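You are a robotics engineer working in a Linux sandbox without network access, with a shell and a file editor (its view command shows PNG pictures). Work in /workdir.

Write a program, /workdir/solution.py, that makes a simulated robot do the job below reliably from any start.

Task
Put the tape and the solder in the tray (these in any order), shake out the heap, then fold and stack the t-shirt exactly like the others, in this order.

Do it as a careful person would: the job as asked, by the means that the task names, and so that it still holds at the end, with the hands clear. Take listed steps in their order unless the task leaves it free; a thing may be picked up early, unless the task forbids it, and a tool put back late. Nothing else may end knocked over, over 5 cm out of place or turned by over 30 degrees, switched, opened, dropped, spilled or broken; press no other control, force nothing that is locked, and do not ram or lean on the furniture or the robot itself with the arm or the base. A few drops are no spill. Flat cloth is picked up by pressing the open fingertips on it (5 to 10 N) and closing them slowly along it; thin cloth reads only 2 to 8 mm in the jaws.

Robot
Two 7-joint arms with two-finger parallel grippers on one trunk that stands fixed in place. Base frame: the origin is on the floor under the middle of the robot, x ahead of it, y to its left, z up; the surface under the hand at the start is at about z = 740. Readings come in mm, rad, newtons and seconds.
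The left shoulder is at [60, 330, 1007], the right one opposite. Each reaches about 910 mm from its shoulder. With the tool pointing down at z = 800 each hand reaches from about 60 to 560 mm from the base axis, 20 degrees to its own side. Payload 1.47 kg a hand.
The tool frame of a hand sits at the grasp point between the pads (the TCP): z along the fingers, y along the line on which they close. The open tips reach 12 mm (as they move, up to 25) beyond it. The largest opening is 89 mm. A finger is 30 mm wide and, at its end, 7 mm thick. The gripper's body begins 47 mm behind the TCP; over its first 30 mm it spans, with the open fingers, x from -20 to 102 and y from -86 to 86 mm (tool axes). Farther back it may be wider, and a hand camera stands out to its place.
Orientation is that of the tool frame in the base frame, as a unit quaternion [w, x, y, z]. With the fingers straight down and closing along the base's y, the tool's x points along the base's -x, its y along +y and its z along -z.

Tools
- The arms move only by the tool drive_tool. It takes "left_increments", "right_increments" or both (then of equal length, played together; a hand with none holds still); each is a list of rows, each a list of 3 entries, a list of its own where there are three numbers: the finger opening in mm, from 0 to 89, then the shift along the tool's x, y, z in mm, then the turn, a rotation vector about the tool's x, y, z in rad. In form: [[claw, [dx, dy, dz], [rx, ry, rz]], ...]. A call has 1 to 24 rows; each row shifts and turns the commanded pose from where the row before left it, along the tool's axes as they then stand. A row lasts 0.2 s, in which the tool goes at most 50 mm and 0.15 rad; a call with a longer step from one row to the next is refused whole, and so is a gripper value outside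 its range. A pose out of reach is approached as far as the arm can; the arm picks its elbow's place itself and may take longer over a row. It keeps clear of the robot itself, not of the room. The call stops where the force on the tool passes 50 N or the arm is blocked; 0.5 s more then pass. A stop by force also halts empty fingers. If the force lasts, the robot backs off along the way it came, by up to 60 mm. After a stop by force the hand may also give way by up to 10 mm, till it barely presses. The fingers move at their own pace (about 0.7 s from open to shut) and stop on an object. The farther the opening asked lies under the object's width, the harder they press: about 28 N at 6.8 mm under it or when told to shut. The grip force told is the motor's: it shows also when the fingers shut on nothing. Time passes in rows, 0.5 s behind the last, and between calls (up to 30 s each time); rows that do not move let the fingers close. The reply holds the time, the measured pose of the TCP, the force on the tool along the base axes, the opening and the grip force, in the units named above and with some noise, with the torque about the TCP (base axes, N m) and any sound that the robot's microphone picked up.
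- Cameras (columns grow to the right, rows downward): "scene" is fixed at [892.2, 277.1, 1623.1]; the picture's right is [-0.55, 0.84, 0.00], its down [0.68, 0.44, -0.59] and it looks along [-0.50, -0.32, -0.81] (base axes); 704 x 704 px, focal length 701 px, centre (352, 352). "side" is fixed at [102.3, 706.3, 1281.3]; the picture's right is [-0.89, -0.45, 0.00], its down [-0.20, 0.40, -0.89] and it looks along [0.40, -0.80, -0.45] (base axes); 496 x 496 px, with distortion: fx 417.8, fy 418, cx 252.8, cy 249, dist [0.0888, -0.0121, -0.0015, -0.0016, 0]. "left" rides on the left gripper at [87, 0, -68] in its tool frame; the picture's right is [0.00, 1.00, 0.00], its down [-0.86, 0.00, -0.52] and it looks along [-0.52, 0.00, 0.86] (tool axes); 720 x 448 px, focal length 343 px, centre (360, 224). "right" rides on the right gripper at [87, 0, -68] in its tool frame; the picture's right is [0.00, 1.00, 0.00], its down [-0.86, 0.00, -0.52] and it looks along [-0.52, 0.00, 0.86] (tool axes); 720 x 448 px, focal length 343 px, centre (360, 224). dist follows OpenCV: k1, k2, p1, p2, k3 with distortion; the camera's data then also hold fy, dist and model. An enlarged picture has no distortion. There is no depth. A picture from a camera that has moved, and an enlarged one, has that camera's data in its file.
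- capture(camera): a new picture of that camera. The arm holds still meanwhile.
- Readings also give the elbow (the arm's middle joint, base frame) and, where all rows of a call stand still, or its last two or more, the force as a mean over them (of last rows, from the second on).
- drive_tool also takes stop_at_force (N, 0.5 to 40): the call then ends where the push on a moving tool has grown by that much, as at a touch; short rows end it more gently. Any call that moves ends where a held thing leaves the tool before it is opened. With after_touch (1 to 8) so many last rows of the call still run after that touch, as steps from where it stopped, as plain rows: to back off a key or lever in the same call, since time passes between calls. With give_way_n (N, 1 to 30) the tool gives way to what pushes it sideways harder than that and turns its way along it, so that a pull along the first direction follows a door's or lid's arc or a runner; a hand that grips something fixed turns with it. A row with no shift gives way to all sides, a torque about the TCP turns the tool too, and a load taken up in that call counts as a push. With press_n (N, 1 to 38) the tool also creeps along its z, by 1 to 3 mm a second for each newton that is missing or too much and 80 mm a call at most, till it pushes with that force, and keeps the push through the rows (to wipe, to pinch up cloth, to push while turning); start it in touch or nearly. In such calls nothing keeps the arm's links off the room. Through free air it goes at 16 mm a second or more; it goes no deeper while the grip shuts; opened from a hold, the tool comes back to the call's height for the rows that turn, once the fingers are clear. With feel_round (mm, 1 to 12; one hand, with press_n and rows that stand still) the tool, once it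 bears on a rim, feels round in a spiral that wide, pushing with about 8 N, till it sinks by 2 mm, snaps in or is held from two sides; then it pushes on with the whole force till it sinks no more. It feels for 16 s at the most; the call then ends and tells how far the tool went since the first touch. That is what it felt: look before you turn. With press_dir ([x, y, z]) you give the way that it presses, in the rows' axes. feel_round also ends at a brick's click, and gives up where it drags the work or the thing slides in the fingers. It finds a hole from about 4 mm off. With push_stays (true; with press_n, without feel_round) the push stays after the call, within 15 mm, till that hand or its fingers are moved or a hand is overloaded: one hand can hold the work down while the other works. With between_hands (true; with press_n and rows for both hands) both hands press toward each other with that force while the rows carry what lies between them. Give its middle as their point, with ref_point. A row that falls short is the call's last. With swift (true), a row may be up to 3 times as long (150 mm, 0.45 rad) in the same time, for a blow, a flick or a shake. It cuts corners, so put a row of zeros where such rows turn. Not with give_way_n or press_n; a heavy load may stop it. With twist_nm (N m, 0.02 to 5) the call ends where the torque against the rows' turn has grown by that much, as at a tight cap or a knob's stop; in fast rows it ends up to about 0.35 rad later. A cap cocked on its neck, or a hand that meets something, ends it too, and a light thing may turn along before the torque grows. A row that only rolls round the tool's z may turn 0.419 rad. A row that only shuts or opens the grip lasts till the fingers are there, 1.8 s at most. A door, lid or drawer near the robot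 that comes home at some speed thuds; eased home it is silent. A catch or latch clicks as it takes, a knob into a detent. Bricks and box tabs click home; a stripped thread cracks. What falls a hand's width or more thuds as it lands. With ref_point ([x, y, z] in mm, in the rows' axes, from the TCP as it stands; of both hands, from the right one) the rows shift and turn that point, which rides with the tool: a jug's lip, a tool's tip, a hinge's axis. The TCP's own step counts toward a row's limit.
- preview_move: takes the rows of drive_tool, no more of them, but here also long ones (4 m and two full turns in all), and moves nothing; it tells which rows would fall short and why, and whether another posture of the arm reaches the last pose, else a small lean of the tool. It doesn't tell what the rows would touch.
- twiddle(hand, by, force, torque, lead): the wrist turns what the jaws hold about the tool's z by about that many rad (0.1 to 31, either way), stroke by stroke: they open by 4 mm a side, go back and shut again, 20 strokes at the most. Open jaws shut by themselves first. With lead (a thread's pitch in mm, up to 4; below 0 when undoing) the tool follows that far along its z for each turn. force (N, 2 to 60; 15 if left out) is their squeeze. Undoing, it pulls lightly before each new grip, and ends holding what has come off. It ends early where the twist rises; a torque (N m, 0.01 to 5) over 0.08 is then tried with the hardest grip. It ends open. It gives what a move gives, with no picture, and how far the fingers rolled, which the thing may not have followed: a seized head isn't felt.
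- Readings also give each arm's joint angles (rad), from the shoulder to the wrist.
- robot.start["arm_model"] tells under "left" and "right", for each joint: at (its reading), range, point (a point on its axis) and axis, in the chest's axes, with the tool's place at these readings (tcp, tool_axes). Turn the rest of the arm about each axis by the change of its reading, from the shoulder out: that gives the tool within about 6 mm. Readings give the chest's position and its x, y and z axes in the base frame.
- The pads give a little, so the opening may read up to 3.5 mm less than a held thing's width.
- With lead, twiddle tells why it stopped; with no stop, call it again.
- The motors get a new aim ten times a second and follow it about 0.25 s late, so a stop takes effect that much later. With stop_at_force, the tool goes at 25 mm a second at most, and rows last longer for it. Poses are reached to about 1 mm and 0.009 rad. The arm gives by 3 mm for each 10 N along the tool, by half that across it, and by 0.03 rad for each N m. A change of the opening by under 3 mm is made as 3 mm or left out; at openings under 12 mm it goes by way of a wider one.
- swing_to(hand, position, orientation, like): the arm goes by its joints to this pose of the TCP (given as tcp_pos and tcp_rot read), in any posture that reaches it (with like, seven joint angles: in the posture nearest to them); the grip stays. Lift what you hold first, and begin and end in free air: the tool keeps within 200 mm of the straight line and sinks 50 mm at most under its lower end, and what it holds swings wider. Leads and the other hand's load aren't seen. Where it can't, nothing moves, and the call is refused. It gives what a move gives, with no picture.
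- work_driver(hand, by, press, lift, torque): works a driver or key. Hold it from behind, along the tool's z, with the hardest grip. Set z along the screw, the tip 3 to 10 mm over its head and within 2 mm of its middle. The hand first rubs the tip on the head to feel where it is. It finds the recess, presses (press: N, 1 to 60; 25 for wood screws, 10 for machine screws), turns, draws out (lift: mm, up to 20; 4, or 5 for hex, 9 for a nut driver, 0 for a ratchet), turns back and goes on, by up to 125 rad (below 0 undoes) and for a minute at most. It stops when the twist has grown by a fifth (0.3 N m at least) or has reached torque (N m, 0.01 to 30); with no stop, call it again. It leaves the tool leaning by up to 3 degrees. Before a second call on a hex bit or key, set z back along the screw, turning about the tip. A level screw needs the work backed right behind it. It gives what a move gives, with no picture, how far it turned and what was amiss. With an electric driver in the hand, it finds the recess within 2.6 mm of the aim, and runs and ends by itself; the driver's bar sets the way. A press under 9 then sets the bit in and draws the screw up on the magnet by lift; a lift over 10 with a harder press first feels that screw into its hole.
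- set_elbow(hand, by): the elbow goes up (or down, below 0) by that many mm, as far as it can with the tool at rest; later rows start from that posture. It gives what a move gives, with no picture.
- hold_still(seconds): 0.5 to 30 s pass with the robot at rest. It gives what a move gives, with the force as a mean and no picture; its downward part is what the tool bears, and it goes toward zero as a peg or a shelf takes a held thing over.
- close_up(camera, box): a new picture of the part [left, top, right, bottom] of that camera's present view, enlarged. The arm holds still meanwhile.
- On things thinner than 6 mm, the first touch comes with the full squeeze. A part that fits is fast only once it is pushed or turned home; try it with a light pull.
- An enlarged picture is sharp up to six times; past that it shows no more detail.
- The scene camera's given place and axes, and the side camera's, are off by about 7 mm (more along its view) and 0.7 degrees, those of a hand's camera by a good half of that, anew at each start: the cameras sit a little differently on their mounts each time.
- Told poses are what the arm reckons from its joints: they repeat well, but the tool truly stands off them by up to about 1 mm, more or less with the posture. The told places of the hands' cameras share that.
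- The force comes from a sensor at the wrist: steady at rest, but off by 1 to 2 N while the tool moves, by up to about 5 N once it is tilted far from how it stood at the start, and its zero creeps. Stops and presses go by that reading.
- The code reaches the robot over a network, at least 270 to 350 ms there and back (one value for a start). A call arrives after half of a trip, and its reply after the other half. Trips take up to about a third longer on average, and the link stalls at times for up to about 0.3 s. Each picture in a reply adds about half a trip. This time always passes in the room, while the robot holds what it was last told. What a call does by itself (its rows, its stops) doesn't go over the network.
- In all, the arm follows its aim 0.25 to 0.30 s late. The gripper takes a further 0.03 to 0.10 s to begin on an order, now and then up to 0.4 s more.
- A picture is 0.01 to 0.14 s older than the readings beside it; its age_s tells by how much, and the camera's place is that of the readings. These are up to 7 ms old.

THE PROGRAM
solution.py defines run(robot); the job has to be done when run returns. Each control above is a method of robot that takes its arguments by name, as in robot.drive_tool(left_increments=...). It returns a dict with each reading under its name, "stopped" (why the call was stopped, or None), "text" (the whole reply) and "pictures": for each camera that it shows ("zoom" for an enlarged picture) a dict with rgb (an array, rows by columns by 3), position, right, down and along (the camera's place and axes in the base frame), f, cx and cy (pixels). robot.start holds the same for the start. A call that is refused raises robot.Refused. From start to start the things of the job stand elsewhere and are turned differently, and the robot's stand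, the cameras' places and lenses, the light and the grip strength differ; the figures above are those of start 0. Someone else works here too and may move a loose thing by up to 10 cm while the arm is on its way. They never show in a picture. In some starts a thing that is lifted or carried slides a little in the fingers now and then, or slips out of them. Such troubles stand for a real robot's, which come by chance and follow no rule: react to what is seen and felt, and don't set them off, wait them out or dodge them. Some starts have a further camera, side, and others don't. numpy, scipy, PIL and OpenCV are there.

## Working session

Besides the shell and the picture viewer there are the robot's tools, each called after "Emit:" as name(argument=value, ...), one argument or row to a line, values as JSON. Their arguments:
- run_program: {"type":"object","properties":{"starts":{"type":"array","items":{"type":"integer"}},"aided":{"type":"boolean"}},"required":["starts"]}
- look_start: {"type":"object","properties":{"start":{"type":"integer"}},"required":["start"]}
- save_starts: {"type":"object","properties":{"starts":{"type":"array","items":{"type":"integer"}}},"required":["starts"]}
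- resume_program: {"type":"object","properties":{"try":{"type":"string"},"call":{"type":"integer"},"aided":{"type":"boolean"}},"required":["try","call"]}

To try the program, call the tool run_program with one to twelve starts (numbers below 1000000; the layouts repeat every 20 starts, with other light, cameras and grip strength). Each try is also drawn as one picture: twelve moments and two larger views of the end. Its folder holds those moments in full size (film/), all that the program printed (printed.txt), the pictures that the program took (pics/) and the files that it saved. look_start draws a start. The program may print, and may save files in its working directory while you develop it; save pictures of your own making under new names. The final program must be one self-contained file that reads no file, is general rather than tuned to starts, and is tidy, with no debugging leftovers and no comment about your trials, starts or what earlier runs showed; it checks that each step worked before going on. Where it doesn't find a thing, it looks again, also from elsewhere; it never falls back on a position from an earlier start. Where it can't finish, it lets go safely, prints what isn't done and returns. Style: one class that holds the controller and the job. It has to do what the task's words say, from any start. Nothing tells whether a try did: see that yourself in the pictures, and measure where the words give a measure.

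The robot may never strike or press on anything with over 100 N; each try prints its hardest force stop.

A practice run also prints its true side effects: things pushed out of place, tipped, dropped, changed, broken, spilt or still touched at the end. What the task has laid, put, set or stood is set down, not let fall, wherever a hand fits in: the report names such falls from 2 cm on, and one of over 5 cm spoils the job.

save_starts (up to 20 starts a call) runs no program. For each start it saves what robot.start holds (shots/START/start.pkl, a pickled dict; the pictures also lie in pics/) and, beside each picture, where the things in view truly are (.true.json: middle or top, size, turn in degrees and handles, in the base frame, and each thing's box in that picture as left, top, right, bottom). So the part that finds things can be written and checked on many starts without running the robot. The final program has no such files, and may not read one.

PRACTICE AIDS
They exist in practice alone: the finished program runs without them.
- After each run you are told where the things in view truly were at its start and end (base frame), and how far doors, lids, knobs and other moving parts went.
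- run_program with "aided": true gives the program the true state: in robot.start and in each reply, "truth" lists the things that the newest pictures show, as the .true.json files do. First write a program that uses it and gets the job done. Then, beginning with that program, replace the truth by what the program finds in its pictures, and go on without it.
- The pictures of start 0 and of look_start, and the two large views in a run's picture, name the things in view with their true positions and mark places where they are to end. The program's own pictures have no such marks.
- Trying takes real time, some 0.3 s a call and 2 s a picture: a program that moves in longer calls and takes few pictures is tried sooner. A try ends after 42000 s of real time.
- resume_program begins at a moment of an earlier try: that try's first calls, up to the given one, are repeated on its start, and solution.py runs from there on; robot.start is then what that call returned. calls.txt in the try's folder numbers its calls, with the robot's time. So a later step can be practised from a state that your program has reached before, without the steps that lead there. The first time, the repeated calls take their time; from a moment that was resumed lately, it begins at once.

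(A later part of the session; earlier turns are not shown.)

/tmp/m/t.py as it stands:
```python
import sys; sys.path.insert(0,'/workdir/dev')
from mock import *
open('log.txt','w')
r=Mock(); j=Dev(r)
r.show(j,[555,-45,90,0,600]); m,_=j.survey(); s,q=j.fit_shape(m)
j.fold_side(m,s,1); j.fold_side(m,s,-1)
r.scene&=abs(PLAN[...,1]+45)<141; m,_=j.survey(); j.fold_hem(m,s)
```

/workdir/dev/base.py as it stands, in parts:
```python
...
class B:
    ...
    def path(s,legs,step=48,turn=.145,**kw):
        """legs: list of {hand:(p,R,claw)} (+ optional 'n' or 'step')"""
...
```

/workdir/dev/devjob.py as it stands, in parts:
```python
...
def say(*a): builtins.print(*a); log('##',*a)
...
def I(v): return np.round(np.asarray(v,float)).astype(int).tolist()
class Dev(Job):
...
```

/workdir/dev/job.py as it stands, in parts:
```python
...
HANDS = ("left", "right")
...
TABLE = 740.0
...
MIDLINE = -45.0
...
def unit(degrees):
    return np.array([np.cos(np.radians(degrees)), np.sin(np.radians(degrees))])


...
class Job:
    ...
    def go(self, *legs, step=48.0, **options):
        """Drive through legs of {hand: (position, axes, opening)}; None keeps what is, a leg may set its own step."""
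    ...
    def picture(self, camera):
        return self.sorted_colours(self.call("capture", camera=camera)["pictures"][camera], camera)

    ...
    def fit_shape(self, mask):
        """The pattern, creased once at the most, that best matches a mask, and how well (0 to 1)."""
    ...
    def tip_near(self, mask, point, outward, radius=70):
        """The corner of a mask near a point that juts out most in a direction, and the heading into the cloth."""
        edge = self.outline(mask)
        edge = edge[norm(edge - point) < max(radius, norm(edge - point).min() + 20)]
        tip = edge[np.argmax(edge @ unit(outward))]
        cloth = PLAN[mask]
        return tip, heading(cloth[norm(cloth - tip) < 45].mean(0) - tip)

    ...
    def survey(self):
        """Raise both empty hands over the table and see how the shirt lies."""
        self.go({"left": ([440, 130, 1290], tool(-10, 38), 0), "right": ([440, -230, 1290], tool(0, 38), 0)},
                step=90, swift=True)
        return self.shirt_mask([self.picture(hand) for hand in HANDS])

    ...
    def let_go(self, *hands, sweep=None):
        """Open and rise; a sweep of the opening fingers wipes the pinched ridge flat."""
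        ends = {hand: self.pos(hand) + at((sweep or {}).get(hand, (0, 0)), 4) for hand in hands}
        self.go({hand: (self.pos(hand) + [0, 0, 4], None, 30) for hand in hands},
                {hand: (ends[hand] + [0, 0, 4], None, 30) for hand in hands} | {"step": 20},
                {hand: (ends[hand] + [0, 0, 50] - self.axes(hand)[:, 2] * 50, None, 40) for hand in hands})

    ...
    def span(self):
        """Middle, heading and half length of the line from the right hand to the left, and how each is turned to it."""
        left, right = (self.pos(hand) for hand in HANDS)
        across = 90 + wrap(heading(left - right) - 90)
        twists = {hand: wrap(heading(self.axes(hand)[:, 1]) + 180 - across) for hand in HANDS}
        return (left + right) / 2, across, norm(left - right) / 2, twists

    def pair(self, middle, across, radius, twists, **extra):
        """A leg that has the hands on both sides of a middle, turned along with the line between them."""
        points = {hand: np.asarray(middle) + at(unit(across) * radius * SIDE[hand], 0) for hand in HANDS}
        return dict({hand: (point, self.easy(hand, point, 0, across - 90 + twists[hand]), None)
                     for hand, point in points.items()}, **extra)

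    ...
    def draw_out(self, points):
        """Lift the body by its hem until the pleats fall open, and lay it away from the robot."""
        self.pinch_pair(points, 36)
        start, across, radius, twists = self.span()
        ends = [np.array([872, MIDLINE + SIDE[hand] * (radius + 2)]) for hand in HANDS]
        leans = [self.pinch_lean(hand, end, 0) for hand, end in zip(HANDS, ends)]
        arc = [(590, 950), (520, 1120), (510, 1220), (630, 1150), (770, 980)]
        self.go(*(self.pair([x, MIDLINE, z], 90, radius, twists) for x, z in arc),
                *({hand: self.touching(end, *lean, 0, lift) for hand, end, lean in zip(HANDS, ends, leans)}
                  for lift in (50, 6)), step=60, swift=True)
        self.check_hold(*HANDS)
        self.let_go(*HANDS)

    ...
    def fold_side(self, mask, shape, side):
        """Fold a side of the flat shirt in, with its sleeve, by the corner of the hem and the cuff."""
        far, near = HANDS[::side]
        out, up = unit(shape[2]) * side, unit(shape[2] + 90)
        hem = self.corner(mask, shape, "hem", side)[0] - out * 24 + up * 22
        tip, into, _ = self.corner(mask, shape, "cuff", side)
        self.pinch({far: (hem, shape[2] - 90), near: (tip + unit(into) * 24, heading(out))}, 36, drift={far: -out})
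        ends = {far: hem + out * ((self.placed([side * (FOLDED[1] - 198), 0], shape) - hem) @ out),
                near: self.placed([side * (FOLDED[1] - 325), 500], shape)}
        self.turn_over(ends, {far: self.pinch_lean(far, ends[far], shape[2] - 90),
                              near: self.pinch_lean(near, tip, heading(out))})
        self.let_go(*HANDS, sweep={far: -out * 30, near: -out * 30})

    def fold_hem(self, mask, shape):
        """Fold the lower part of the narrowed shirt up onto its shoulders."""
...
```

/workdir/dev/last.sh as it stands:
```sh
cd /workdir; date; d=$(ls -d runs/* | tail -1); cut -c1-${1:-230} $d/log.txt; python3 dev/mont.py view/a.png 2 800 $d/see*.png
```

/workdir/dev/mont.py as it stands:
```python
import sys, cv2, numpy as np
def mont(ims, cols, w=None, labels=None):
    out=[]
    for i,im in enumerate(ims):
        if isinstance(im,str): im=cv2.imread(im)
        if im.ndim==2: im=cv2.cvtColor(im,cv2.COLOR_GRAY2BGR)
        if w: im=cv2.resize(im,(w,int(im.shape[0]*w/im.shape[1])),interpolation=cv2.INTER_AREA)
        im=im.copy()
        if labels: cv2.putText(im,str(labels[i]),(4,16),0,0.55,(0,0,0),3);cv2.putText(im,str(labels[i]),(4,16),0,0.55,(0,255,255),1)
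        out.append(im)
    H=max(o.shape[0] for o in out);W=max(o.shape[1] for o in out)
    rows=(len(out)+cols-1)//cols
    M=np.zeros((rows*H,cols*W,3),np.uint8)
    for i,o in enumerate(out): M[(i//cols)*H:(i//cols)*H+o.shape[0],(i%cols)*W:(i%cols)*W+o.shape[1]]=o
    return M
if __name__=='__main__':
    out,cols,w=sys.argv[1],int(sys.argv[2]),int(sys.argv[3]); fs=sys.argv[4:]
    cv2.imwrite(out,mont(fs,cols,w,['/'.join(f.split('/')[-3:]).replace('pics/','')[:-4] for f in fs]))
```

```bash
cd /workdir; ls runs; cat runs/017_start6/log.txt | cut -c1-230; ls runs/017_start6 runs/017_start6/film; tail -20 runs/015_start6/calls.txt | cut -c1-200
```

```text
002_start7
003_start7
004_start7
005_start0
005_start2
005_start6
005_start7
006_start0
006_start2
006_start6
006_start7
007_start0
007_start2
007_start3
007_start4
007_start5
007_start6
007_start7
007_start8
008_start7
009_start6
010_start0
011_start0
011_start3
011_start4
011_start6
012_start0
012_start3
012_start6
012_start9
013_start0
013_start4
013_start6
013_start7
014_start6
015_start6
016_start6
017_start6
1 capture {'camera': 'left'} +1
     {'top_z': 788.0, 'own_corners': [[688, 204, 742], [660, -278, 752], [416, -373, 760], [410, 306, 746]], 'lies_open': 0.55, 'neck': [296, -35, 742]}
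2 capture {'camera': 'right'} +1
   mask 1 area 190128 letters 12.0
   pinch {'left': ([668, 186], -3, [-3, 0]), 'right': ([643, -257], -3, [-3, 0])} (36,) {}
3 pinch/pinch 12 r24(+22) c183.7  l[670,185,767] w3.6 F[0,-2,3] q[-0.3,0.9,0.7,1.5,-0.7,1.0,0.5] | r[645,-255,768] w5.2 F[1,2,4] q[0.5,0.7,-0.5,1.7,0.4,0.8,-0.1] 
4 run/draw_out 22 r81(+57) c189.2  l[887,163,772] w3.6 F[0,-3,2] q[0.0,1.4,0.4,0.8,-1.2,0.4,0.9] | r[888,-284,772] w5.2 F[1,2,0] q[0.3,1.3,-0.5,0.8,0.6,0.5,-0.1] 
5 draw_out/let_go 3 r98(+17) c191.2  l[852,165,847] w59.6 F[1,0,0] q[-0.1,1.0,0.4,1.2,-1.2,0.4,1.0] | r[861,-284,851] w60.0 F[0,0,0] q[0.4,1.0,-0.5,1.2,0.6,0.5,-0.2] 
6 run/survey 7 r100(+2) c193.8  l[441,130,1290] w0.0 F[1,0,-1] q[-0.2,-0.6,0.5,1.8,0.2,1.2,0.1] | r[441,-231,1288] w0.0 F[1,0,0] q[1.1,-0.7,-0.3,1.9,-0.6,1.4,0.7] 
7 capture {'camera': 'left'} +1
     {'top_z': 770.0, 'own_corners': [[929, 173, 752], [930, -303, 748], [429, -386, 743], [441, 285, 744]], 'lies_open': 0.92, 'neck': [287, -48, 742]}
8 capture {'camera': 'right'} +1
   mask 2 area 323076 letters 12.0
   fit [575, -56, 89, 2, 622] 0.946
## area 323076 letters 12.0 [575, -56, 89, 2, 622] 0.95 clock 193.8
runs/017_start6:
calls.txt
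film
film.png
log.txt
pics
printed.txt
see01.png
see02.png
solution.py
state.pkl

runs/017_start6/film:
00_170s.png
01_170s.png
02_184s.png
03_184s.png
04_184s.png
05_184s.png
06_194s.png
07_194s.png
08_194s.png
09_194s.png
10_195s.png
11_195s.png
61 120.7 s drive_tool
62 121.0 s capture
63 129.0 s drive_tool
64 131.2 s drive_tool
65 136.0 s drive_tool
66 141.1 s drive_tool
67 143.6 s drive_tool
68 146.8 s drive_tool
69 147.1 s capture
70 147.6 s capture
71 156.8 s drive_tool
72 160.2 s drive_tool
73 163.2 s drive_tool
74 170.0 s drive_tool
75 171.8 s drive_tool
76 173.9 s drive_tool
77 176.7 s drive_tool
78 177.0 s capture
79 177.6 s capture
80 178.2 s capture
```

View /workdir/start0/pics/000_scene.png

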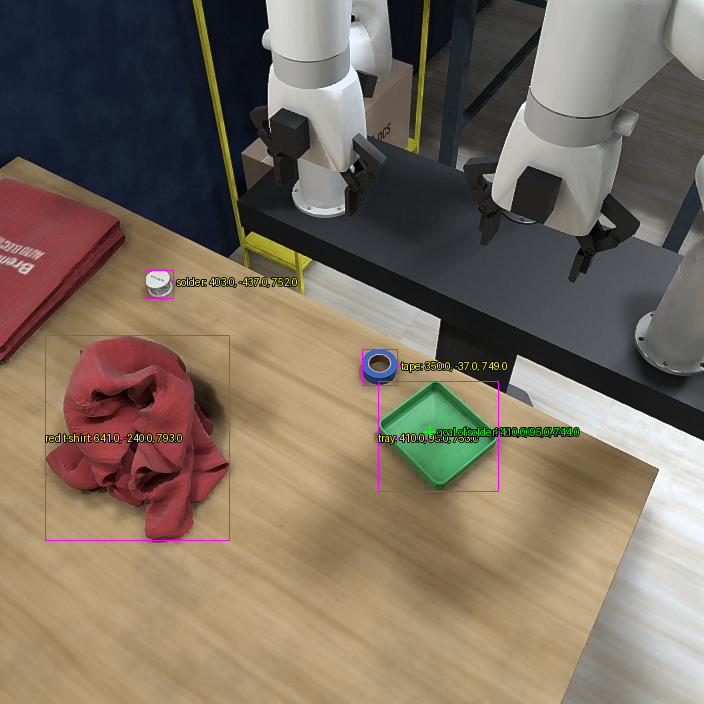

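```bash
cd /workdir; bash dev/last.sh >/dev/null; ls runs/013_start6/pics | head -60; cat runs/013_start6/log.txt | cut -c1-200 | tail -45
```

```text
000_left.json
000_left.png
000_right.json
000_right.png
000_scene.json
000_scene.png
000_side.json
000_side.png
005_right.json
005_right.png
006_right.json
006_right.png
009_right.json
009_right.png
011_right.json
011_right.png
023_right.json
023_right.png
024_right.json
024_right.png
027_right.json
027_right.png
028_right.json
028_right.png
030_right.json
030_right.png
033_right.json
033_right.png
045_right.json
045_right.png
046_right.json
046_right.png
049_right.json
049_right.png
050_left.json
050_left.png
052_left.json
052_left.png
053_left.json
053_left.png
056_left.json
056_left.png
065_left.json
065_left.png
068_left.json
068_left.png
070_left.json
070_left.png
071_right.json
071_right.png
080_left.json
080_left.png
090_left.json
090_left.png
091_right.json
091_right.png
100_left.json
100_left.png
101_right.json
101_right.png
   mask 3 area 210608 letters 0.0
   fit [701, -148, 127, 233, 101] 0.911
## 1 area 210608 letters 0.0 [701, -148, 127, 233, 101] 0.91 clock 146.8
   pinch {'left': ([770, 263], -61, [-60, 5]), 'right': ([409, 61], -40, [8, 30])} () {}
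71 pinch/pinch 13 r1019(+91) c157.7  l[770,261,766] w3.2 F[1,0,1] q[-0.1,1.1,0.3,0.9,-0.2,1.1,-0.9] | r[409,63,770] w4.4 F[0,0,3] q[0.5,0.4,0.4,2.2,-1.4,0.5,2.0] 
72 next_hold/spread_by_side 12 r1070(+51) c161.2  l[472,132,1379] w3.2 F[2,-1,-2] q[0.2,-0.1,0.2,1.2,0.1,1.6,-0.0] | r[473,-344,1468] w4.4 F[1,2,-1] q[-0.3,-0.3,0.2,1.1,0.1,1.5,-0.1] 
73 tauten/tauten 12 r1097(+27) c163.2 stopped in row 5 (right hand): the force on the tool changed by as much as was a l[471,150,1376] w3.6 F[0,-3,0] q[0.2,-0.2,0.2,1.2,0.1,1.6,-0.1] | r[473,-362,1471
   taut 521.2979570264974
74 next_hold/spread_by_side 24 r1180(+82) c169.7  l[736,131,779] w3.6 F[0,-2,0] q[0.2,1.0,0.1,1.2,-0.1,0.9,0.1] | r[795,-370,776] w4.4 F[0,1,-1] q[-0.2,1.0,0.2,1.2,-0.2,0.8,0.1] 
75 spread_by_side/let_go 3 r1209(+30) c172.3  l[731,133,869] w59.6 F[0,0,0] q[0.2,0.8,0.1,1.1,-0.1,1.1,0.1] | r[782,-370,867] w60.0 F[0,0,0] q[-0.2,0.8,0.2,1.2,-0.2,0.9,0.1] 
76 run/survey 7 r1214(+5) c175.4  l[442,130,1289] w0.0 F[0,0,0] q[0.2,-0.5,0.2,1.8,-0.1,1.2,0.3] | r[440,-230,1290] w0.0 F[0,0,0] q[-0.1,-0.7,0.3,1.9,0.1,1.2,0.1] 
77 capture {'camera': 'left'} +1
     {'top_z': 779.0, 'own_corners': [[838, 126, 742], [570, 96, 741], [389, -262, 741], [790, -369, 766]], 'lies_open': 0.64, 'neck': [479, -353, 743]}
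78 capture {'camera': 'right'} +1
   mask 4 area 222592 letters 3908.0
   fit [550, -129, 163, 299, 203] 0.86
## 2 area 222592 letters 3908.0 [550, -129, 163, 299, 203] 0.86 clock 175.4
   pinch {'left': ([825, 117], -146, [19, 30]), 'right': ([806, -353], 146, [-32, 15])} () {}
79 pinch/pinch 13 r1310(+94) c185.5  l[824,115,770] w4.4 F[1,0,2] q[0.3,1.2,0.1,0.9,-0.7,0.7,1.1] | r[809,-355,770] w6.0 F[0,0,4] q[-0.1,1.1,0.2,1.0,-0.4,0.9,0.8] 
80 next_hold/spread_by_side 12 r1361(+51) c188.8  l[473,129,1379] w4.4 F[1,-1,-1] q[-0.3,-0.2,0.6,1.2,0.2,1.6,-0.1] | r[470,-337,1467] w5.2 F[1,1,-1] q[-0.6,-0.3,0.3,1.1,0.2,1.5,-0.1] 
81 tauten/tauten 12 r1387(+27) c190.9 stopped in row 5 (right hand): the force on the tool changed by as much as was a l[472,148,1375] w4.0 F[0,-3,-1] q[-0.3,-0.2,0.5,1.2,0.2,1.6,-0.2] | r[470,-355,14
   taut 511.9825192328347
82 next_hold/spread_by_side 24 r1479(+92) c197.2  l[736,133,783] w3.6 F[1,-2,1] q[0.0,1.0,0.5,1.2,-0.5,1.0,0.2] | r[796,-361,782] w5.2 F[0,1,1] q[-0.2,1.0,0.4,1.1,-0.4,0.8,0.2] 
83 spread_by_side/let_go 3 r1505(+25) c199.9  l[729,136,870] w59.6 F[0,0,-1] q[-0.0,0.9,0.5,1.1,-0.4,1.1,0.2] | r[785,-362,869] w60.0 F[0,0,0] q[-0.3,0.9,0.4,1.1,-0.4,1.0,0.2] 
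84 run/survey 7 r1507(+2) c202.2  l[440,128,1286] w0.0 F[2,0,-2] q[-0.2,-0.6,0.5,1.8,0.2,1.2,0.1] | r[441,-231,1287] w0.0 F[1,-1,-1] q[-0.4,-0.7,0.4,1.9,0.3,1.2,0.0] 
85 capture {'camera': 'left'} +1
     {'top_z': 780.0, 'own_corners': [[741, 170, 762], [427, 185, 742], [282, -243, 591], [794, -367, 750]], 'lies_open': 0.73, 'neck': [481, -382, 742]}
86 capture {'camera': 'right'} +1
   mask 5 area 251428 letters 3556.0
   fit [512, -155, 171, 348, 214] 0.899
## 3 area 251428 letters 3556.0 [512, -155, 171, 348, 214] 0.9 clock 202.2
   pinch {'left': ([737, 151], -132, [50, 0]), 'right': ([798, -354], 156, [-22, 10])} () {}
87 pinch/pinch 13 r1534(+26) c208.4  l[739,150,769] w4.0 F[0,-1,0] q[-0.0,1.2,0.6,0.9,-0.6,1.2,1.4] | r[800,-352,769] w4.4 F[0,0,0] q[-0.2,1.2,0.4,0.9,-0.5,1.0,0.6] 
88 next_hold/spread_by_side 12 r1579(+45) c211.7  l[468,128,1378] w4.0 F[1,-1,-1] q[-0.8,-0.3,0.8,1.2,0.4,1.6,-0.2] | r[470,-344,1470] w4.4 F[2,0,-2] q[-0.8,-0.3,0.4,1.1,0.4,1.5,-0.2] 
89 tauten/tauten 12 r1600(+21) c213.8 stopped in row 6 (right hand): the force on the tool changed by as much as was a l[467,148,1375] w4.0 F[1,-3,-1] q[-0.8,-0.3,0.8,1.2,0.4,1.6,-0.3] | r[470,-363,14
   taut 521.0430500448116
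90 next_hold/spread_by_side 24 r1686(+86) c220.9  l[733,131,778] w3.6 F[0,-1,-1] q[-0.1,1.1,0.7,1.1,-0.8,1.1,0.3] | r[794,-369,780] w4.4 F[0,1,-1] q[-0.3,1.0,0.5,1.1,-0.5,0.8,0.2] 
91 spread_by_side/let_go 3 r1711(+25) c223.6  l[729,132,867] w59.6 F[0,0,0] q[-0.1,1.0,0.8,1.1,-0.7,1.2,0.3] | r[782,-367,868] w59.6 F[0,0,0] q[-0.4,0.9,0.5,1.2,-0.5,0.9,0.2] 
92 run/survey 7 r1714(+3) c226.9  l[441,134,1289] w0.0 F[0,0,-1] q[-0.5,-0.7,0.6,1.8,0.4,1.2,-0.1] | r[442,-231,1290] w0.0 F[0,0,0] q[-0.5,-0.7,0.5,1.9,0.4,1.3,-0.1] 
93 capture {'camera': 'left'} +1
     {'top_z': 782.0, 'own_corners': [[767, 142, 750], [380, 194, 742], [276, -253, 579], [803, -377, 750]], 'lies_open': 0.76, 'neck': [467, -408, 742]}
94 capture {'camera': 'right'} +1
   mask 6 area 260380 letters 3900.0
   fit [511, -164, 171, 4, 629] 0.893
## 4 area 260380 letters 3900.0 [511, -164, 171, 4, 629] 0.89 clock 226.9
```

View /workdir/view/a.png

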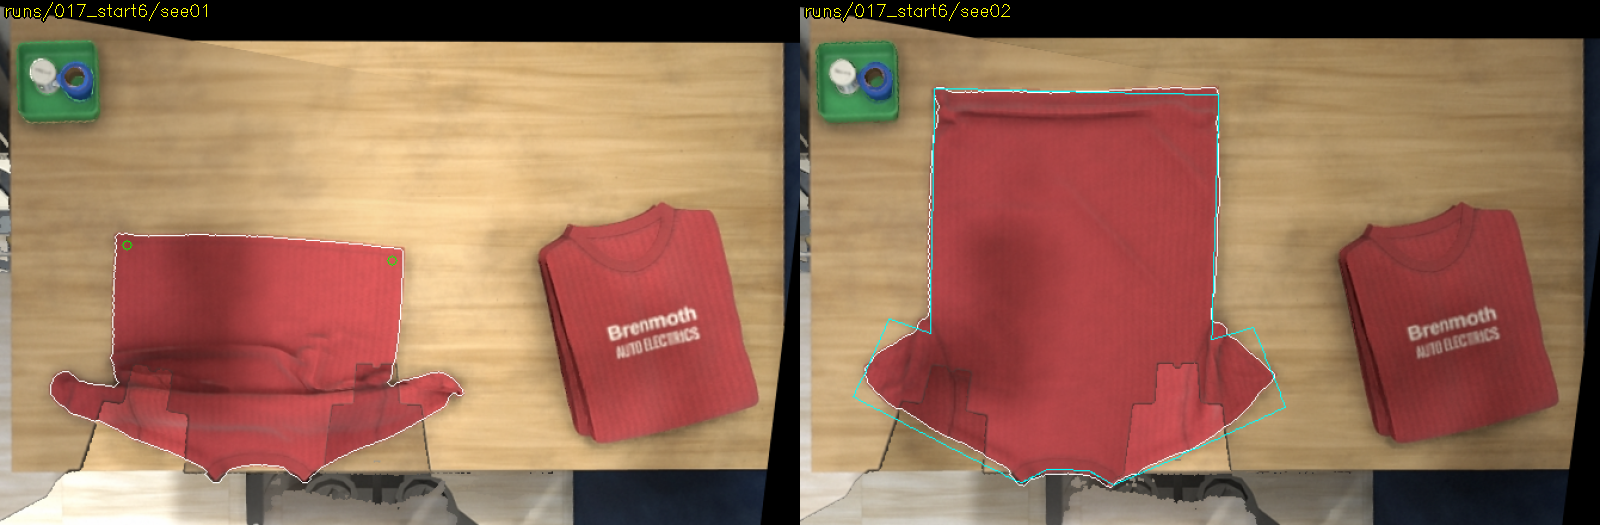

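```bash
cd /workdir; sed -i 's/np.array(\[872, MIDLINE/np.array([852, MIDLINE/' dev/job.py
sed -i 's/hem = self.corner(mask, shape, "hem", side)\[0\] - out \* 24 + up \* 22/hem = self.corner(mask, shape, "hem", side)[0] - out * 24 + up * 34/' dev/job.py
mkdir -p /tmp/m; cd /tmp/m; sed -i 's/\[555,-45,90,0,600\]/[535,-45,90,0,600]/' t.py; python3 t.py; cat log.txt | cut -c1-200
cat > /workdir/solution.py <<'E'
import sys; sys.path.insert(0,'/workdir/dev')
from devjob import *
def run(robot):
    j=Dev(robot,'013_start6')
    try:
        s,a,radius,tw=j.span()
        j.go(j.pair([375,MIDLINE,TABLE+30],90,radius,tw,step=38),swift=True); j.let_go(*HANDS)
        m,L=j.survey()
        P=[]
        for side in (1,-1):
            tip,into=j.tip_near(m,np.array([660,-35+side*240]),side*45,120); P.append(tip+unit(into)*24)
        j.draw_out(P)
        m,L=j.survey(); sh,q=j.fit_shape(m); say('area',m.sum()*4,'letters',L,I(sh),round(q,2),'clock',j.now['clock'])
        j.fold_side(m,sh,1); j.fold_side(m,sh,-1)
        m,L=j.survey()
    except Trouble as t:
        say('TROUBLE',t); j.picture('scene')
E
```

```text
REACH left [([843, 11, 785], 643)]
1 <module>/survey 1 r0(+0) c1.1  l[440,130,1290] w5.0 F[0,0,0] q[0,0,0,0,0,0,0] | r[440,-230,1290] w5.0 F[0,0,0] q[0,0,0,0,0,0,0] ['']
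2 capture {'camera': 'left'} +0
3 capture {'camera': 'right'} +0
   mask 1 area 334456 letters 0.0
   fit [534, -44, 90, 2, 607] 0.988
   pinch {'left': ([848, 172], 0, [-1, 25]), 'right': ([393, 282], 90, [91, 45])} (36,) {'drift': {'left': array([ 0.00382723, -0.99999268])}}
4 pinch/pinch 14 r1(+1) c5.5  l[848,154,769] w5.0 F[0,0,0] q[0,0,0,0,0,0,0] | r[394,275,768] w5.0 F[0,0,0] q[0,0,0,0,0,0,0] ['']
5 fold_side/turn_over 16 r1(+0) c9.6  l[843,41,777] w5.0 F[0,0,0] q[0,0,0,0,0,0,0] | r[384,-95,776] w5.0 F[0,0,0] q[0,0,0,0,0,0,0] ['']
## REACH left [([843, 11, 785], 643)]
6 fold_side/let_go 5 r1(+0) c11.4  l[811,11,869] w40.0 F[0,0,0] q[0,0,0,0,0,0,0] | r[386,-161,865] w40.0 F[0,0,0] q[0,0,0,0,0,0,0] ['']
   pinch {'right': ([852, -256], 0, [0, 25]), 'left': ([394, -370], -90, [-90, 45])} (36,) {'drift': {'right': array([-0.00382723,  0.99999268])}}
7 pinch/pinch 13 r1(+0) c14.9  l[394,-363,768] w5.0 F[0,0,0] q[0,0,0,0,0,0,0] | r[851,-238,769] w5.0 F[0,0,0] q[0,0,0,0,0,0,0] ['']
8 fold_side/turn_over 16 r1(+0) c18.9  l[384,6,776] w5.0 F[0,0,0] q[0,0,0,0,0,0,0] | r[849,-127,777] w5.0 F[0,0,0] q[0,0,0,0,0,0,0] ['']
9 fold_side/let_go 5 r1(+0) c20.8  l[384,71,865] w40.0 F[0,0,0] q[0,0,0,0,0,0,0] | r[824,-97,874] w40.0 F[0,0,0] q[0,0,0,0,0,0,0] ['']
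10 <module>/survey 7 r1(+0) c23.0  l[440,130,1290] w5.0 F[0,0,0] q[0,0,0,0,0,0,0] | r[440,-230,1290] w5.0 F[0,0,0] q[0,0,0,0,0,0,0] ['']
11 capture {'camera': 'left'} +0
12 capture {'camera': 'right'} +0
   mask 2 area 185876 letters 0.0
   pinch {'left': ([860, 68], 0, [-3, 40]), 'right': ([864, -154], 0, [2, 35])} (36, 2, {'left': array([ 0.00382723, -0.99999268]), 'right': array([-0.00382723,  0.99999268])}) {}
13 pinch/pinch 13 r1(+0) c27.2  l[854,50,771] w5.0 F[0,0,0] q[0,0,0,0,0,0,0] | r[860,-136,771] w5.0 F[0,0,0] q[0,0,0,0,0,0,0] ['']
14 fold_hem/turn_over 22 r1(+0) c32.5  l[308,54,773] w5.0 F[0,0,0] q[0,0,0,0,0,0,0] | r[309,-144,773] w5.0 F[0,0,0] q[0,0,0,0,0,0,0] ['']
15 fold_hem/let_go 5 r1(+0) c34.4  l[283,54,877] w40.0 F[0,0,0] q[0,0,0,0,0,0,0] | r[284,-144,877] w40.0 F[0,0,0] q[0,0,0,0,0,0,0] ['']
```

Emit:
resume_program(
  try="015_start6",
  call=75,
  aided=true,
)

```text
start 6: the program ran to its end; ended at 211 s after 16 calls; force stops 1, the hardest at 61 N; side effects: odds tray was pushed out of place; picture: runs/018_start6/film.png
truly, at the start (base frame, mm): tape middle [348.0, -52.0, 749.0], turned -59.0 degrees; tray top [418.0, 139.0, 744.0], turned -67.0 degrees; solder middle [367.0, -414.0, 752.0], turned 96.0 degrees; red t-shirt middle [646.0, -219.0, 779.0], its own corners (two of the hem, then the upper outer ends) [[518.0, -214.0, 742.0], [658.0, -184.0, 741.0], [543.0, -326.0, 742.0], [561.0, -151.0, 741.0]], the middle of its top edge [781.0, -251.0, 744.0], 13% lying open; tray middle [418.0, 139.0, 753.0], turned -67.0 degrees
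truly, at the end (base frame, mm): tape middle [938.0, 262.0, 753.0], turned -79.0 degrees; tray top [937.0, 293.0, 744.0], turned -88.0 degrees; solder middle [945.0, 315.0, 756.0], turned 75.0 degrees; red t-shirt middle [527.0, -98.0, 744.0], its own corners (two of the hem, then the upper outer ends) [[886.0, 46.0, 758.0], [875.0, -280.0, 746.0], [349.0, -394.0, 746.0], [383.0, -108.0, 787.0]], the middle of its top edge [266.0, -51.0, 683.0], 69% lying open
area 315936 letters 0.0 [526, -48, 92, -2, 633] 0.97 clock 194.1
TROUBLE stopped in row 6 (left hand): the force on the tool passed its limit at 61 N (the readings are from after the stop); the commanded pose is now the measured one
```

```bash
cd /workdir; bash dev/last.sh 260
```

```text
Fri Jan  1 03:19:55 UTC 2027
1 <module>/run 4 r26(+26) c173.5  l[376,280,771] w3.6 F[-1,-1,2] q[-0.6,-0.1,0.8,2.8,0.1,0.4,0.1] | r[377,-371,772] w4.4 F[-1,1,3] q[0.8,-0.1,-0.9,2.8,-0.2,0.4,0.0] 
2 run/let_go 4 r47(+20) c175.2  l[375,280,873] w39.6 F[0,0,0] q[-0.5,-0.5,0.7,2.7,0.4,0.9,-0.1] | r[376,-370,874] w39.2 F[0,0,0] q[0.6,-0.5,-0.7,2.7,-0.4,0.9,0.3] 
3 run/survey 5 r58(+11) c177.8  l[441,131,1290] w0.0 F[0,0,-1] q[-0.4,-0.7,0.6,1.8,0.4,1.2,-0.0] | r[442,-231,1288] w0.0 F[0,0,0] q[0.7,-0.6,-0.2,1.9,-0.4,1.3,0.5] 
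4 capture {'camera': 'left'} +1
     {'top_z': 784.0, 'own_corners': [[683, 206, 742], [660, -278, 752], [369, -385, 768], [352, 287, 749]], 'lies_open': 0.61, 'neck': [269, -54, 676]}
5 capture {'camera': 'right'} +1
   mask 1 area 205552 letters 36.0
   pinch {'left': ([663, 187], -3, [-3, 0]), 'right': ([643, -257], -3, [-3, 0])} (36,) {}
6 pinch/pinch 12 r82(+23) c183.3  l[666,186,767] w3.2 F[0,-2,3] q[-0.3,0.9,0.7,1.5,-0.6,1.0,0.5] | r[646,-256,768] w4.4 F[0,1,4] q[0.5,0.7,-0.4,1.7,0.4,0.8,-0.1] 
7 run/draw_out 21 r135(+52) c188.4  l[850,178,775] w3.2 F[0,-2,0] q[-0.1,1.2,0.6,0.9,-0.9,0.6,0.6] | r[852,-267,775] w4.4 F[0,1,1] q[0.3,1.2,-0.4,0.9,0.5,0.6,-0.1] 
8 draw_out/let_go 4 r152(+18) c190.8  l[824,179,871] w39.6 F[0,0,-1] q[-0.2,1.0,0.6,1.2,-0.9,0.7,0.7] | r[831,-268,872] w39.6 F[0,0,0] q[0.4,1.0,-0.5,1.1,0.5,0.7,-0.1] 
9 run/survey 7 r155(+2) c194.1  l[439,130,1288] w0.0 F[0,0,0] q[-0.4,-0.7,0.6,1.8,0.3,1.2,0.0] | r[440,-232,1288] w0.0 F[0,0,0] q[0.8,-0.6,-0.2,1.9,-0.5,1.3,0.6] 
10 capture {'camera': 'left'} +1
     {'top_z': 762.0, 'own_corners': [[881, 192, 742], [875, -280, 746], [349, -394, 746], [356, 281, 749]], 'lies_open': 0.91, 'neck': [270, -59, 683]}
11 capture {'camera': 'right'} +1
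   mask 2 area 315936 letters 0.0
   fit [526, -48, 92, -2, 633] 0.965
## area 315936 letters 0.0 [526, -48, 92, -2, 633] 0.97 clock 194.1
   pinch {'left': ([843, 169], 2, [3, 25]), 'right': ([364, 262], 92, [93, 45])} (36,) {'drift': {'left': array([ 0.02733036, -0.99962646])}}
12 pinch/pinch 13 r174(+18) c201.1  l[844,148,771] w2.0 F[0,1,3] q[0.0,1.3,0.6,0.7,-0.9,0.8,0.7] | r[367,255,770] w4.0 F[0,0,4] q[3.1,-1.5,-1.9,1.8,-1.7,0.5,0.2] 
13 fold_side/turn_over 16 r216(+42) c205.3  l[839,44,774] w2.0 F[0,0,0] q[0.2,1.3,0.5,0.8,-1.2,0.6,1.0] | r[375,-103,776] w3.6 F[1,1,6] q[1.7,-1.5,-1.9,2.6,-1.5,0.6,-0.5] 
14 fold_side/let_go 5 r241(+25) c208.0  l[807,14,867] w40.0 F[0,0,-1] q[0.2,1.0,0.5,1.1,-1.1,0.7,1.1] | r[376,-168,863] w39.6 F[0,0,0] q[1.4,-1.5,-1.6,2.7,-1.1,0.9,-0.8] 
   pinch {'right': ([841, -251], 2, [1, 20]), 'left': ([371, -386], -88, [-87, 45])} (36,) {'drift': {'right': array([-0.02733036,  0.99962646])}}
15 pinch/pinch 13 r243(+2) c210.2 stopped in row 6 (left hand): the force on the tool passed its limit at 61 N (th l[614,-149,872] w29.6 F[0,1,-2] q[0.1,0.8,0.7,1.6,-1.3,0.3,0.8] | r[616,-210,864] w35.2 F[-2,2,2] q[2.0,-1.0,-1.8,2.1,-1.1,0.6,0.1] ['stops so fa
## TROUBLE stopped in row 6 (left hand): the force on the tool passed its limit at 61 N (the readings are from after the stop); the commanded pose is now the measured one
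16 capture {'camera': 'scene'} +1
     {'top_z': 789.0, 'own_corners': [[886, 46, 758], [875, -280, 746], [349, -394, 746], [383, -108, 787]], 'lies_open': 0.69, 'neck': [266, -51, 683]}
```

View /workdir/runs/018_start6/film.png

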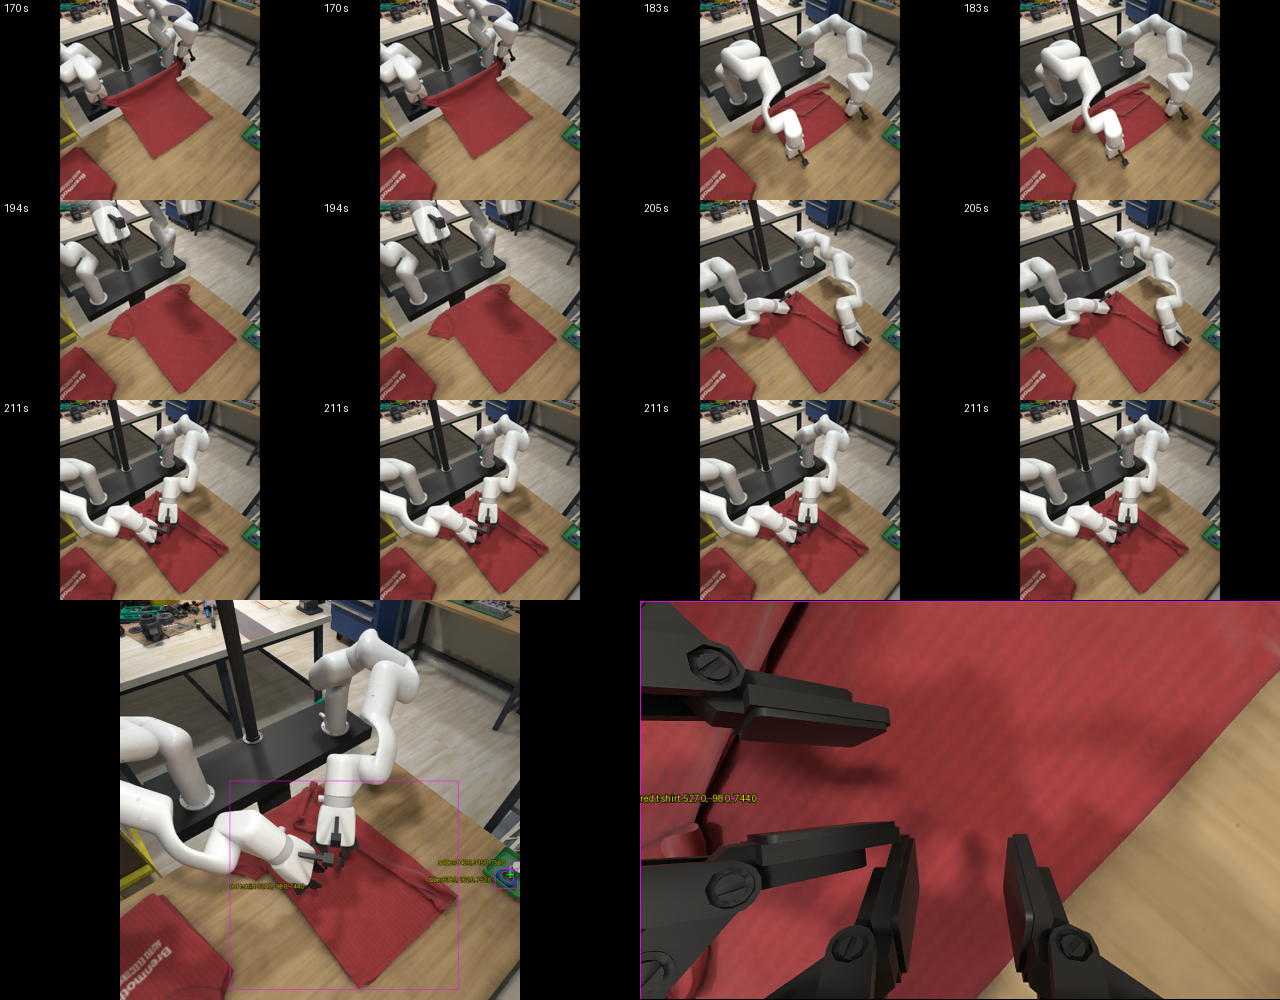

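```bash
cd /workdir; ls runs/018_start6/pics | tail -4; ls runs/018_start6/film; cat runs/018_start6/calls.txt | tail -17; cat dev/mont.py; python3 - <<'E'
import cv2,glob
a=cv2.imread(sorted(glob.glob('/workdir/runs/018_start6/pics/*scene.png'))[-1]); b=cv2.imread('/workdir/runs/018_start6/see02.png')
import numpy as np
a=cv2.resize(a,(1000,1000),interpolation=cv2.INTER_CUBIC); b=cv2.resize(b,None,fx=1000/b.shape[0]*.6,fy=1000/b.shape[0]*.6); b=np.vstack([b,np.zeros((1000-b.shape[0],b.shape[1],3),np.uint8)])
cv2.imwrite('/workdir/view/b.png',np.hstack([a,b]))
E
```

```text
115_right.json
115_right.png
121_scene.json
121_scene.png
00_170s.png
01_170s.png
02_183s.png
03_183s.png
04_194s.png
05_194s.png
06_205s.png
07_205s.png
08_211s.png
09_211s.png
10_211s.png
11_211s.png
75 171.8 s drive_tool
76 173.5 s drive_tool
77 175.2 s drive_tool
78 177.8 s drive_tool
79 178.1 s capture
80 178.7 s capture
81 183.3 s drive_tool
82 188.4 s drive_tool
83 190.8 s drive_tool
84 194.1 s drive_tool
85 194.4 s capture
86 195.0 s capture
87 201.1 s drive_tool
88 205.3 s drive_tool
89 208.0 s drive_tool
90 210.2 s drive_tool
91 210.6 s capture
import sys, cv2, numpy as np
def mont(ims, cols, w=None, labels=None):
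    out=[]
    for i,im in enumerate(ims):
        if isinstance(im,str): im=cv2.imread(im)
        if im.ndim==2: im=cv2.cvtColor(im,cv2.COLOR_GRAY2BGR)
        if w: im=cv2.resize(im,(w,int(im.shape[0]*w/im.shape[1])),interpolation=cv2.INTER_AREA)
        im=im.copy()
        if labels: cv2.putText(im,str(labels[i]),(4,16),0,0.55,(0,0,0),3);cv2.putText(im,str(labels[i]),(4,16),0,0.55,(0,255,255),1)
        out.append(im)
    H=max(o.shape[0] for o in out);W=max(o.shape[1] for o in out)
    rows=(len(out)+cols-1)//cols
    M=np.zeros((rows*H,cols*W,3),np.uint8)
    for i,o in enumerate(out): M[(i//cols)*H:(i//cols)*H+o.shape[0],(i%cols)*W:(i%cols)*W+o.shape[1]]=o
    return M
if __name__=='__main__':
    out,cols,w=sys.argv[1],int(sys.argv[2]),int(sys.argv[3]); fs=sys.argv[4:]
    cv2.imwrite(out,mont(fs,cols,w,['/'.join(f.split('/')[-3:]).replace('pics/','')[:-4] for f in fs]))
```

View /workdir/view/b.png

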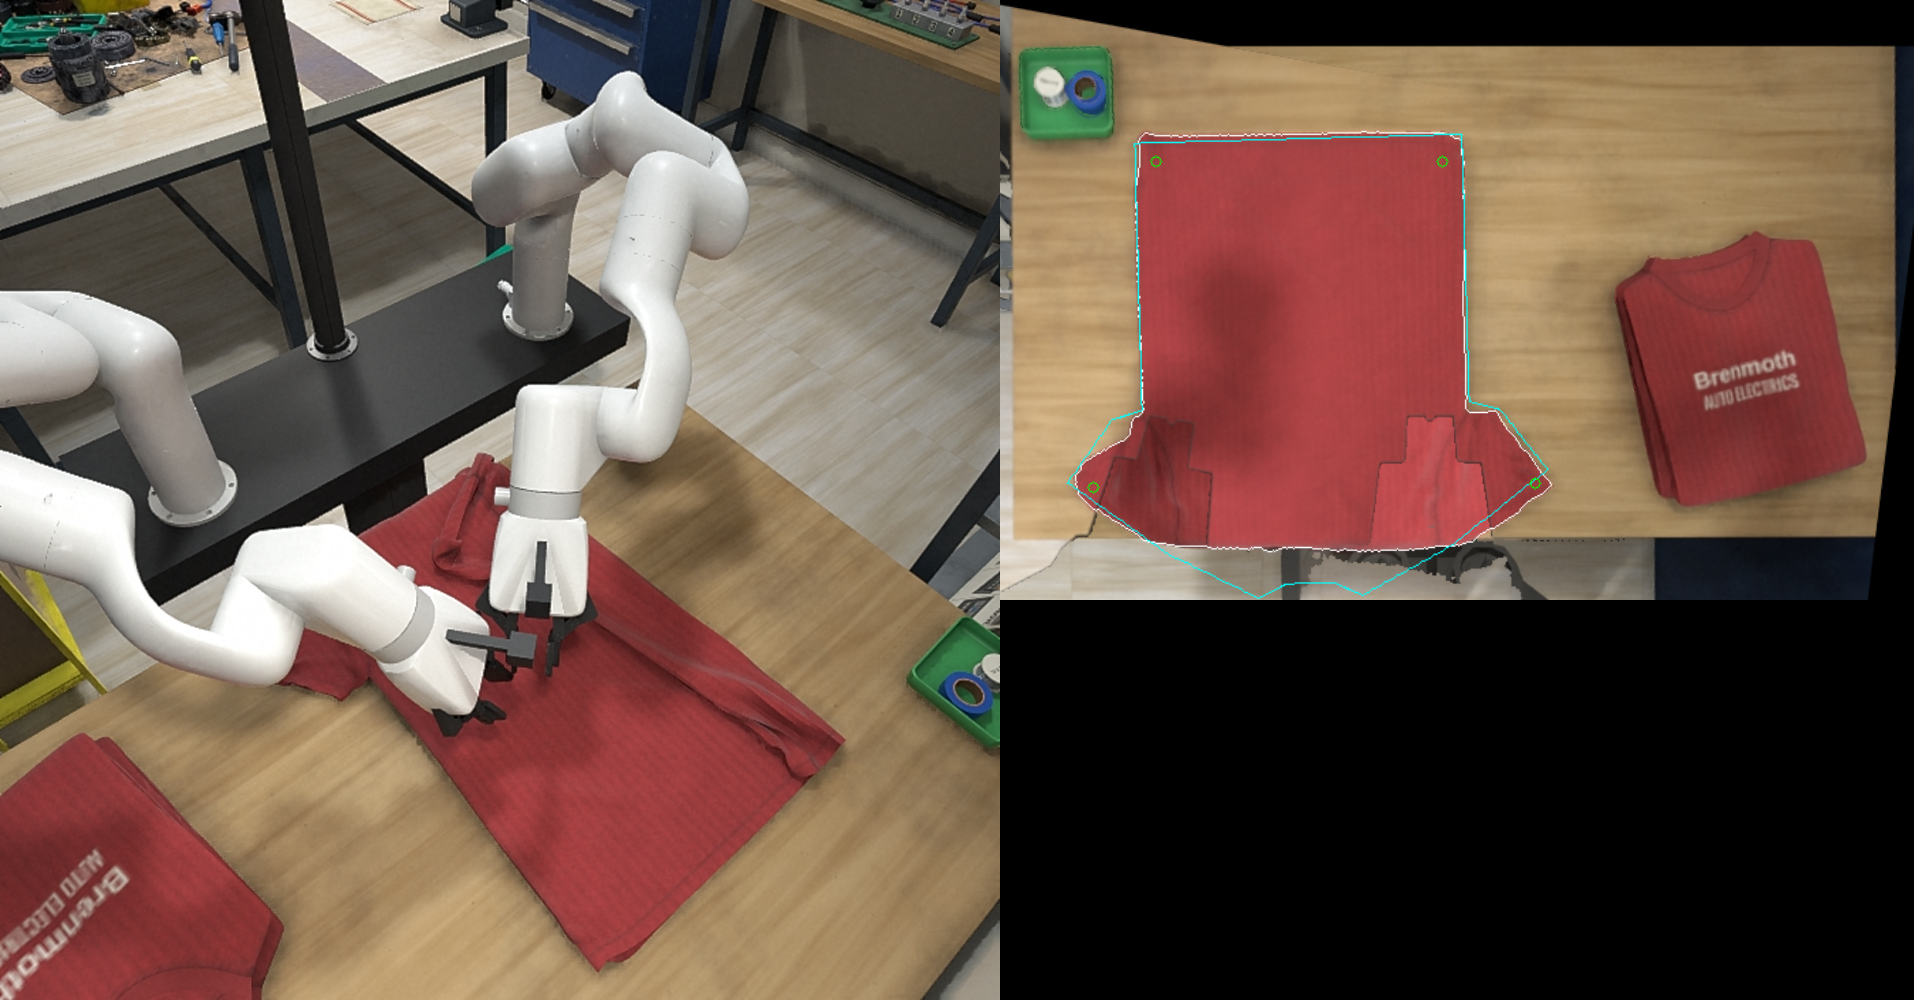

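```bash
cat > /workdir/solution.py <<'E'
import sys; sys.path.insert(0,'/workdir/dev')
from devjob import *
def run(robot):
    j=Dev(robot,'013_start6')
    try:
        sh=np.array([526, -48, 91, -2, 633.])
        m,L=j.survey()
        j.fold_side(m,sh,-1)
        m,L=j.survey(); j.picture('scene')
        j.fold_hem(m,sh)
        m,L=j.survey(); j.picture('scene')
    except Trouble as t:
        say('TROUBLE',t); j.picture('scene')
E
```

```text
(no output)
```

Emit:
resume_program(
  try="018_start6",
  call=89,
  aided=true,
)

```text
start 6: the program ran to its end; ended at 217 s after 5 calls; force stops 0; side effects: odds tray was pushed out of place; picture: runs/019_start6/film.png
truly, at the start (base frame, mm): tape middle [348.0, -52.0, 749.0], turned -59.0 degrees; tray top [418.0, 139.0, 744.0], turned -67.0 degrees; solder middle [367.0, -414.0, 752.0], turned 96.0 degrees; red t-shirt middle [646.0, -219.0, 779.0], its own corners (two of the hem, then the upper outer ends) [[518.0, -214.0, 742.0], [658.0, -184.0, 741.0], [543.0, -326.0, 742.0], [561.0, -151.0, 741.0]], the middle of its top edge [781.0, -251.0, 744.0], 13% lying open; tray middle [418.0, 139.0, 753.0], turned -67.0 degrees
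truly, at the end (base frame, mm): tape middle [938.0, 262.0, 753.0], turned -79.0 degrees; tray top [937.0, 293.0, 744.0], turned -88.0 degrees; solder middle [945.0, 315.0, 756.0], turned 75.0 degrees; red t-shirt middle [527.0, -98.0, 744.0], its own corners (two of the hem, then the upper outer ends) [[886.0, 46.0, 758.0], [875.0, -280.0, 746.0], [349.0, -394.0, 746.0], [383.0, -108.0, 787.0]], the middle of its top edge [266.0, -51.0, 683.0], 69% lying open; folded red t-shirt middle [537.0, -670.0, 769.0], turned -76.0 degrees; folded red t-shirt middle [549.0, -659.0, 749.0], turned -79.0 degrees
TROUBLE the left hand fell short
```

```bash
cd /workdir; cat > dev/last.sh <<'E'
cd /workdir; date; d=${2:-$(ls -d runs/* | tail -1)}; cut -c1-${1:-230} $d/log.txt; python3 dev/mont.py view/a.png 2 750 $d/see*.png $(ls $d/pics/*scene.png | tail -n +2 | tail -2)
E
bash dev/last.sh
```

```text
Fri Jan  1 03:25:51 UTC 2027
1 run/survey 7 r2(+2) c211.1  l[440,130,1289] w0.0 F[0,0,-1] q[-0.1,-0.6,0.4,1.8,0.2,1.2,0.1] | r[440,-231,1291] w0.0 F[0,0,0] q[1.1,-0.7,-0.4,1.9,-0.7,1.4,0.7] 
2 capture {'camera': 'left'} +1
     {'top_z': 789.0, 'own_corners': [[886, 46, 758], [875, -280, 746], [349, -394, 746], [383, -108, 787]], 'lies_open': 0.69, 'neck': [266, -51, 683]}
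3 capture {'camera': 'right'} +1
   mask 1 area 239896 letters 68.0
   pinch {'right': ([844, -251], 1, [1, 25]), 'left': ([370, -386], -89, [-87, 45])} (36,) {'drift': {'right': array([-0.01745241,  0.9998477 ])}}
4 pinch/pinch 14 r8(+4) c216.1  l[371,-346,886] w36.0 F[1,0,0] q[0.5,0.8,0.7,1.6,-0.5,0.1,-0.2] | r[828,-249,876] w36.0 F[0,0,0] q[0.3,0.9,-0.4,1.1,0.3,0.7,-0.1] ['left hand out of reach, approached as far as the arm can: row 8 (r
## TROUBLE the left hand fell short
5 capture {'camera': 'scene'} +1
```

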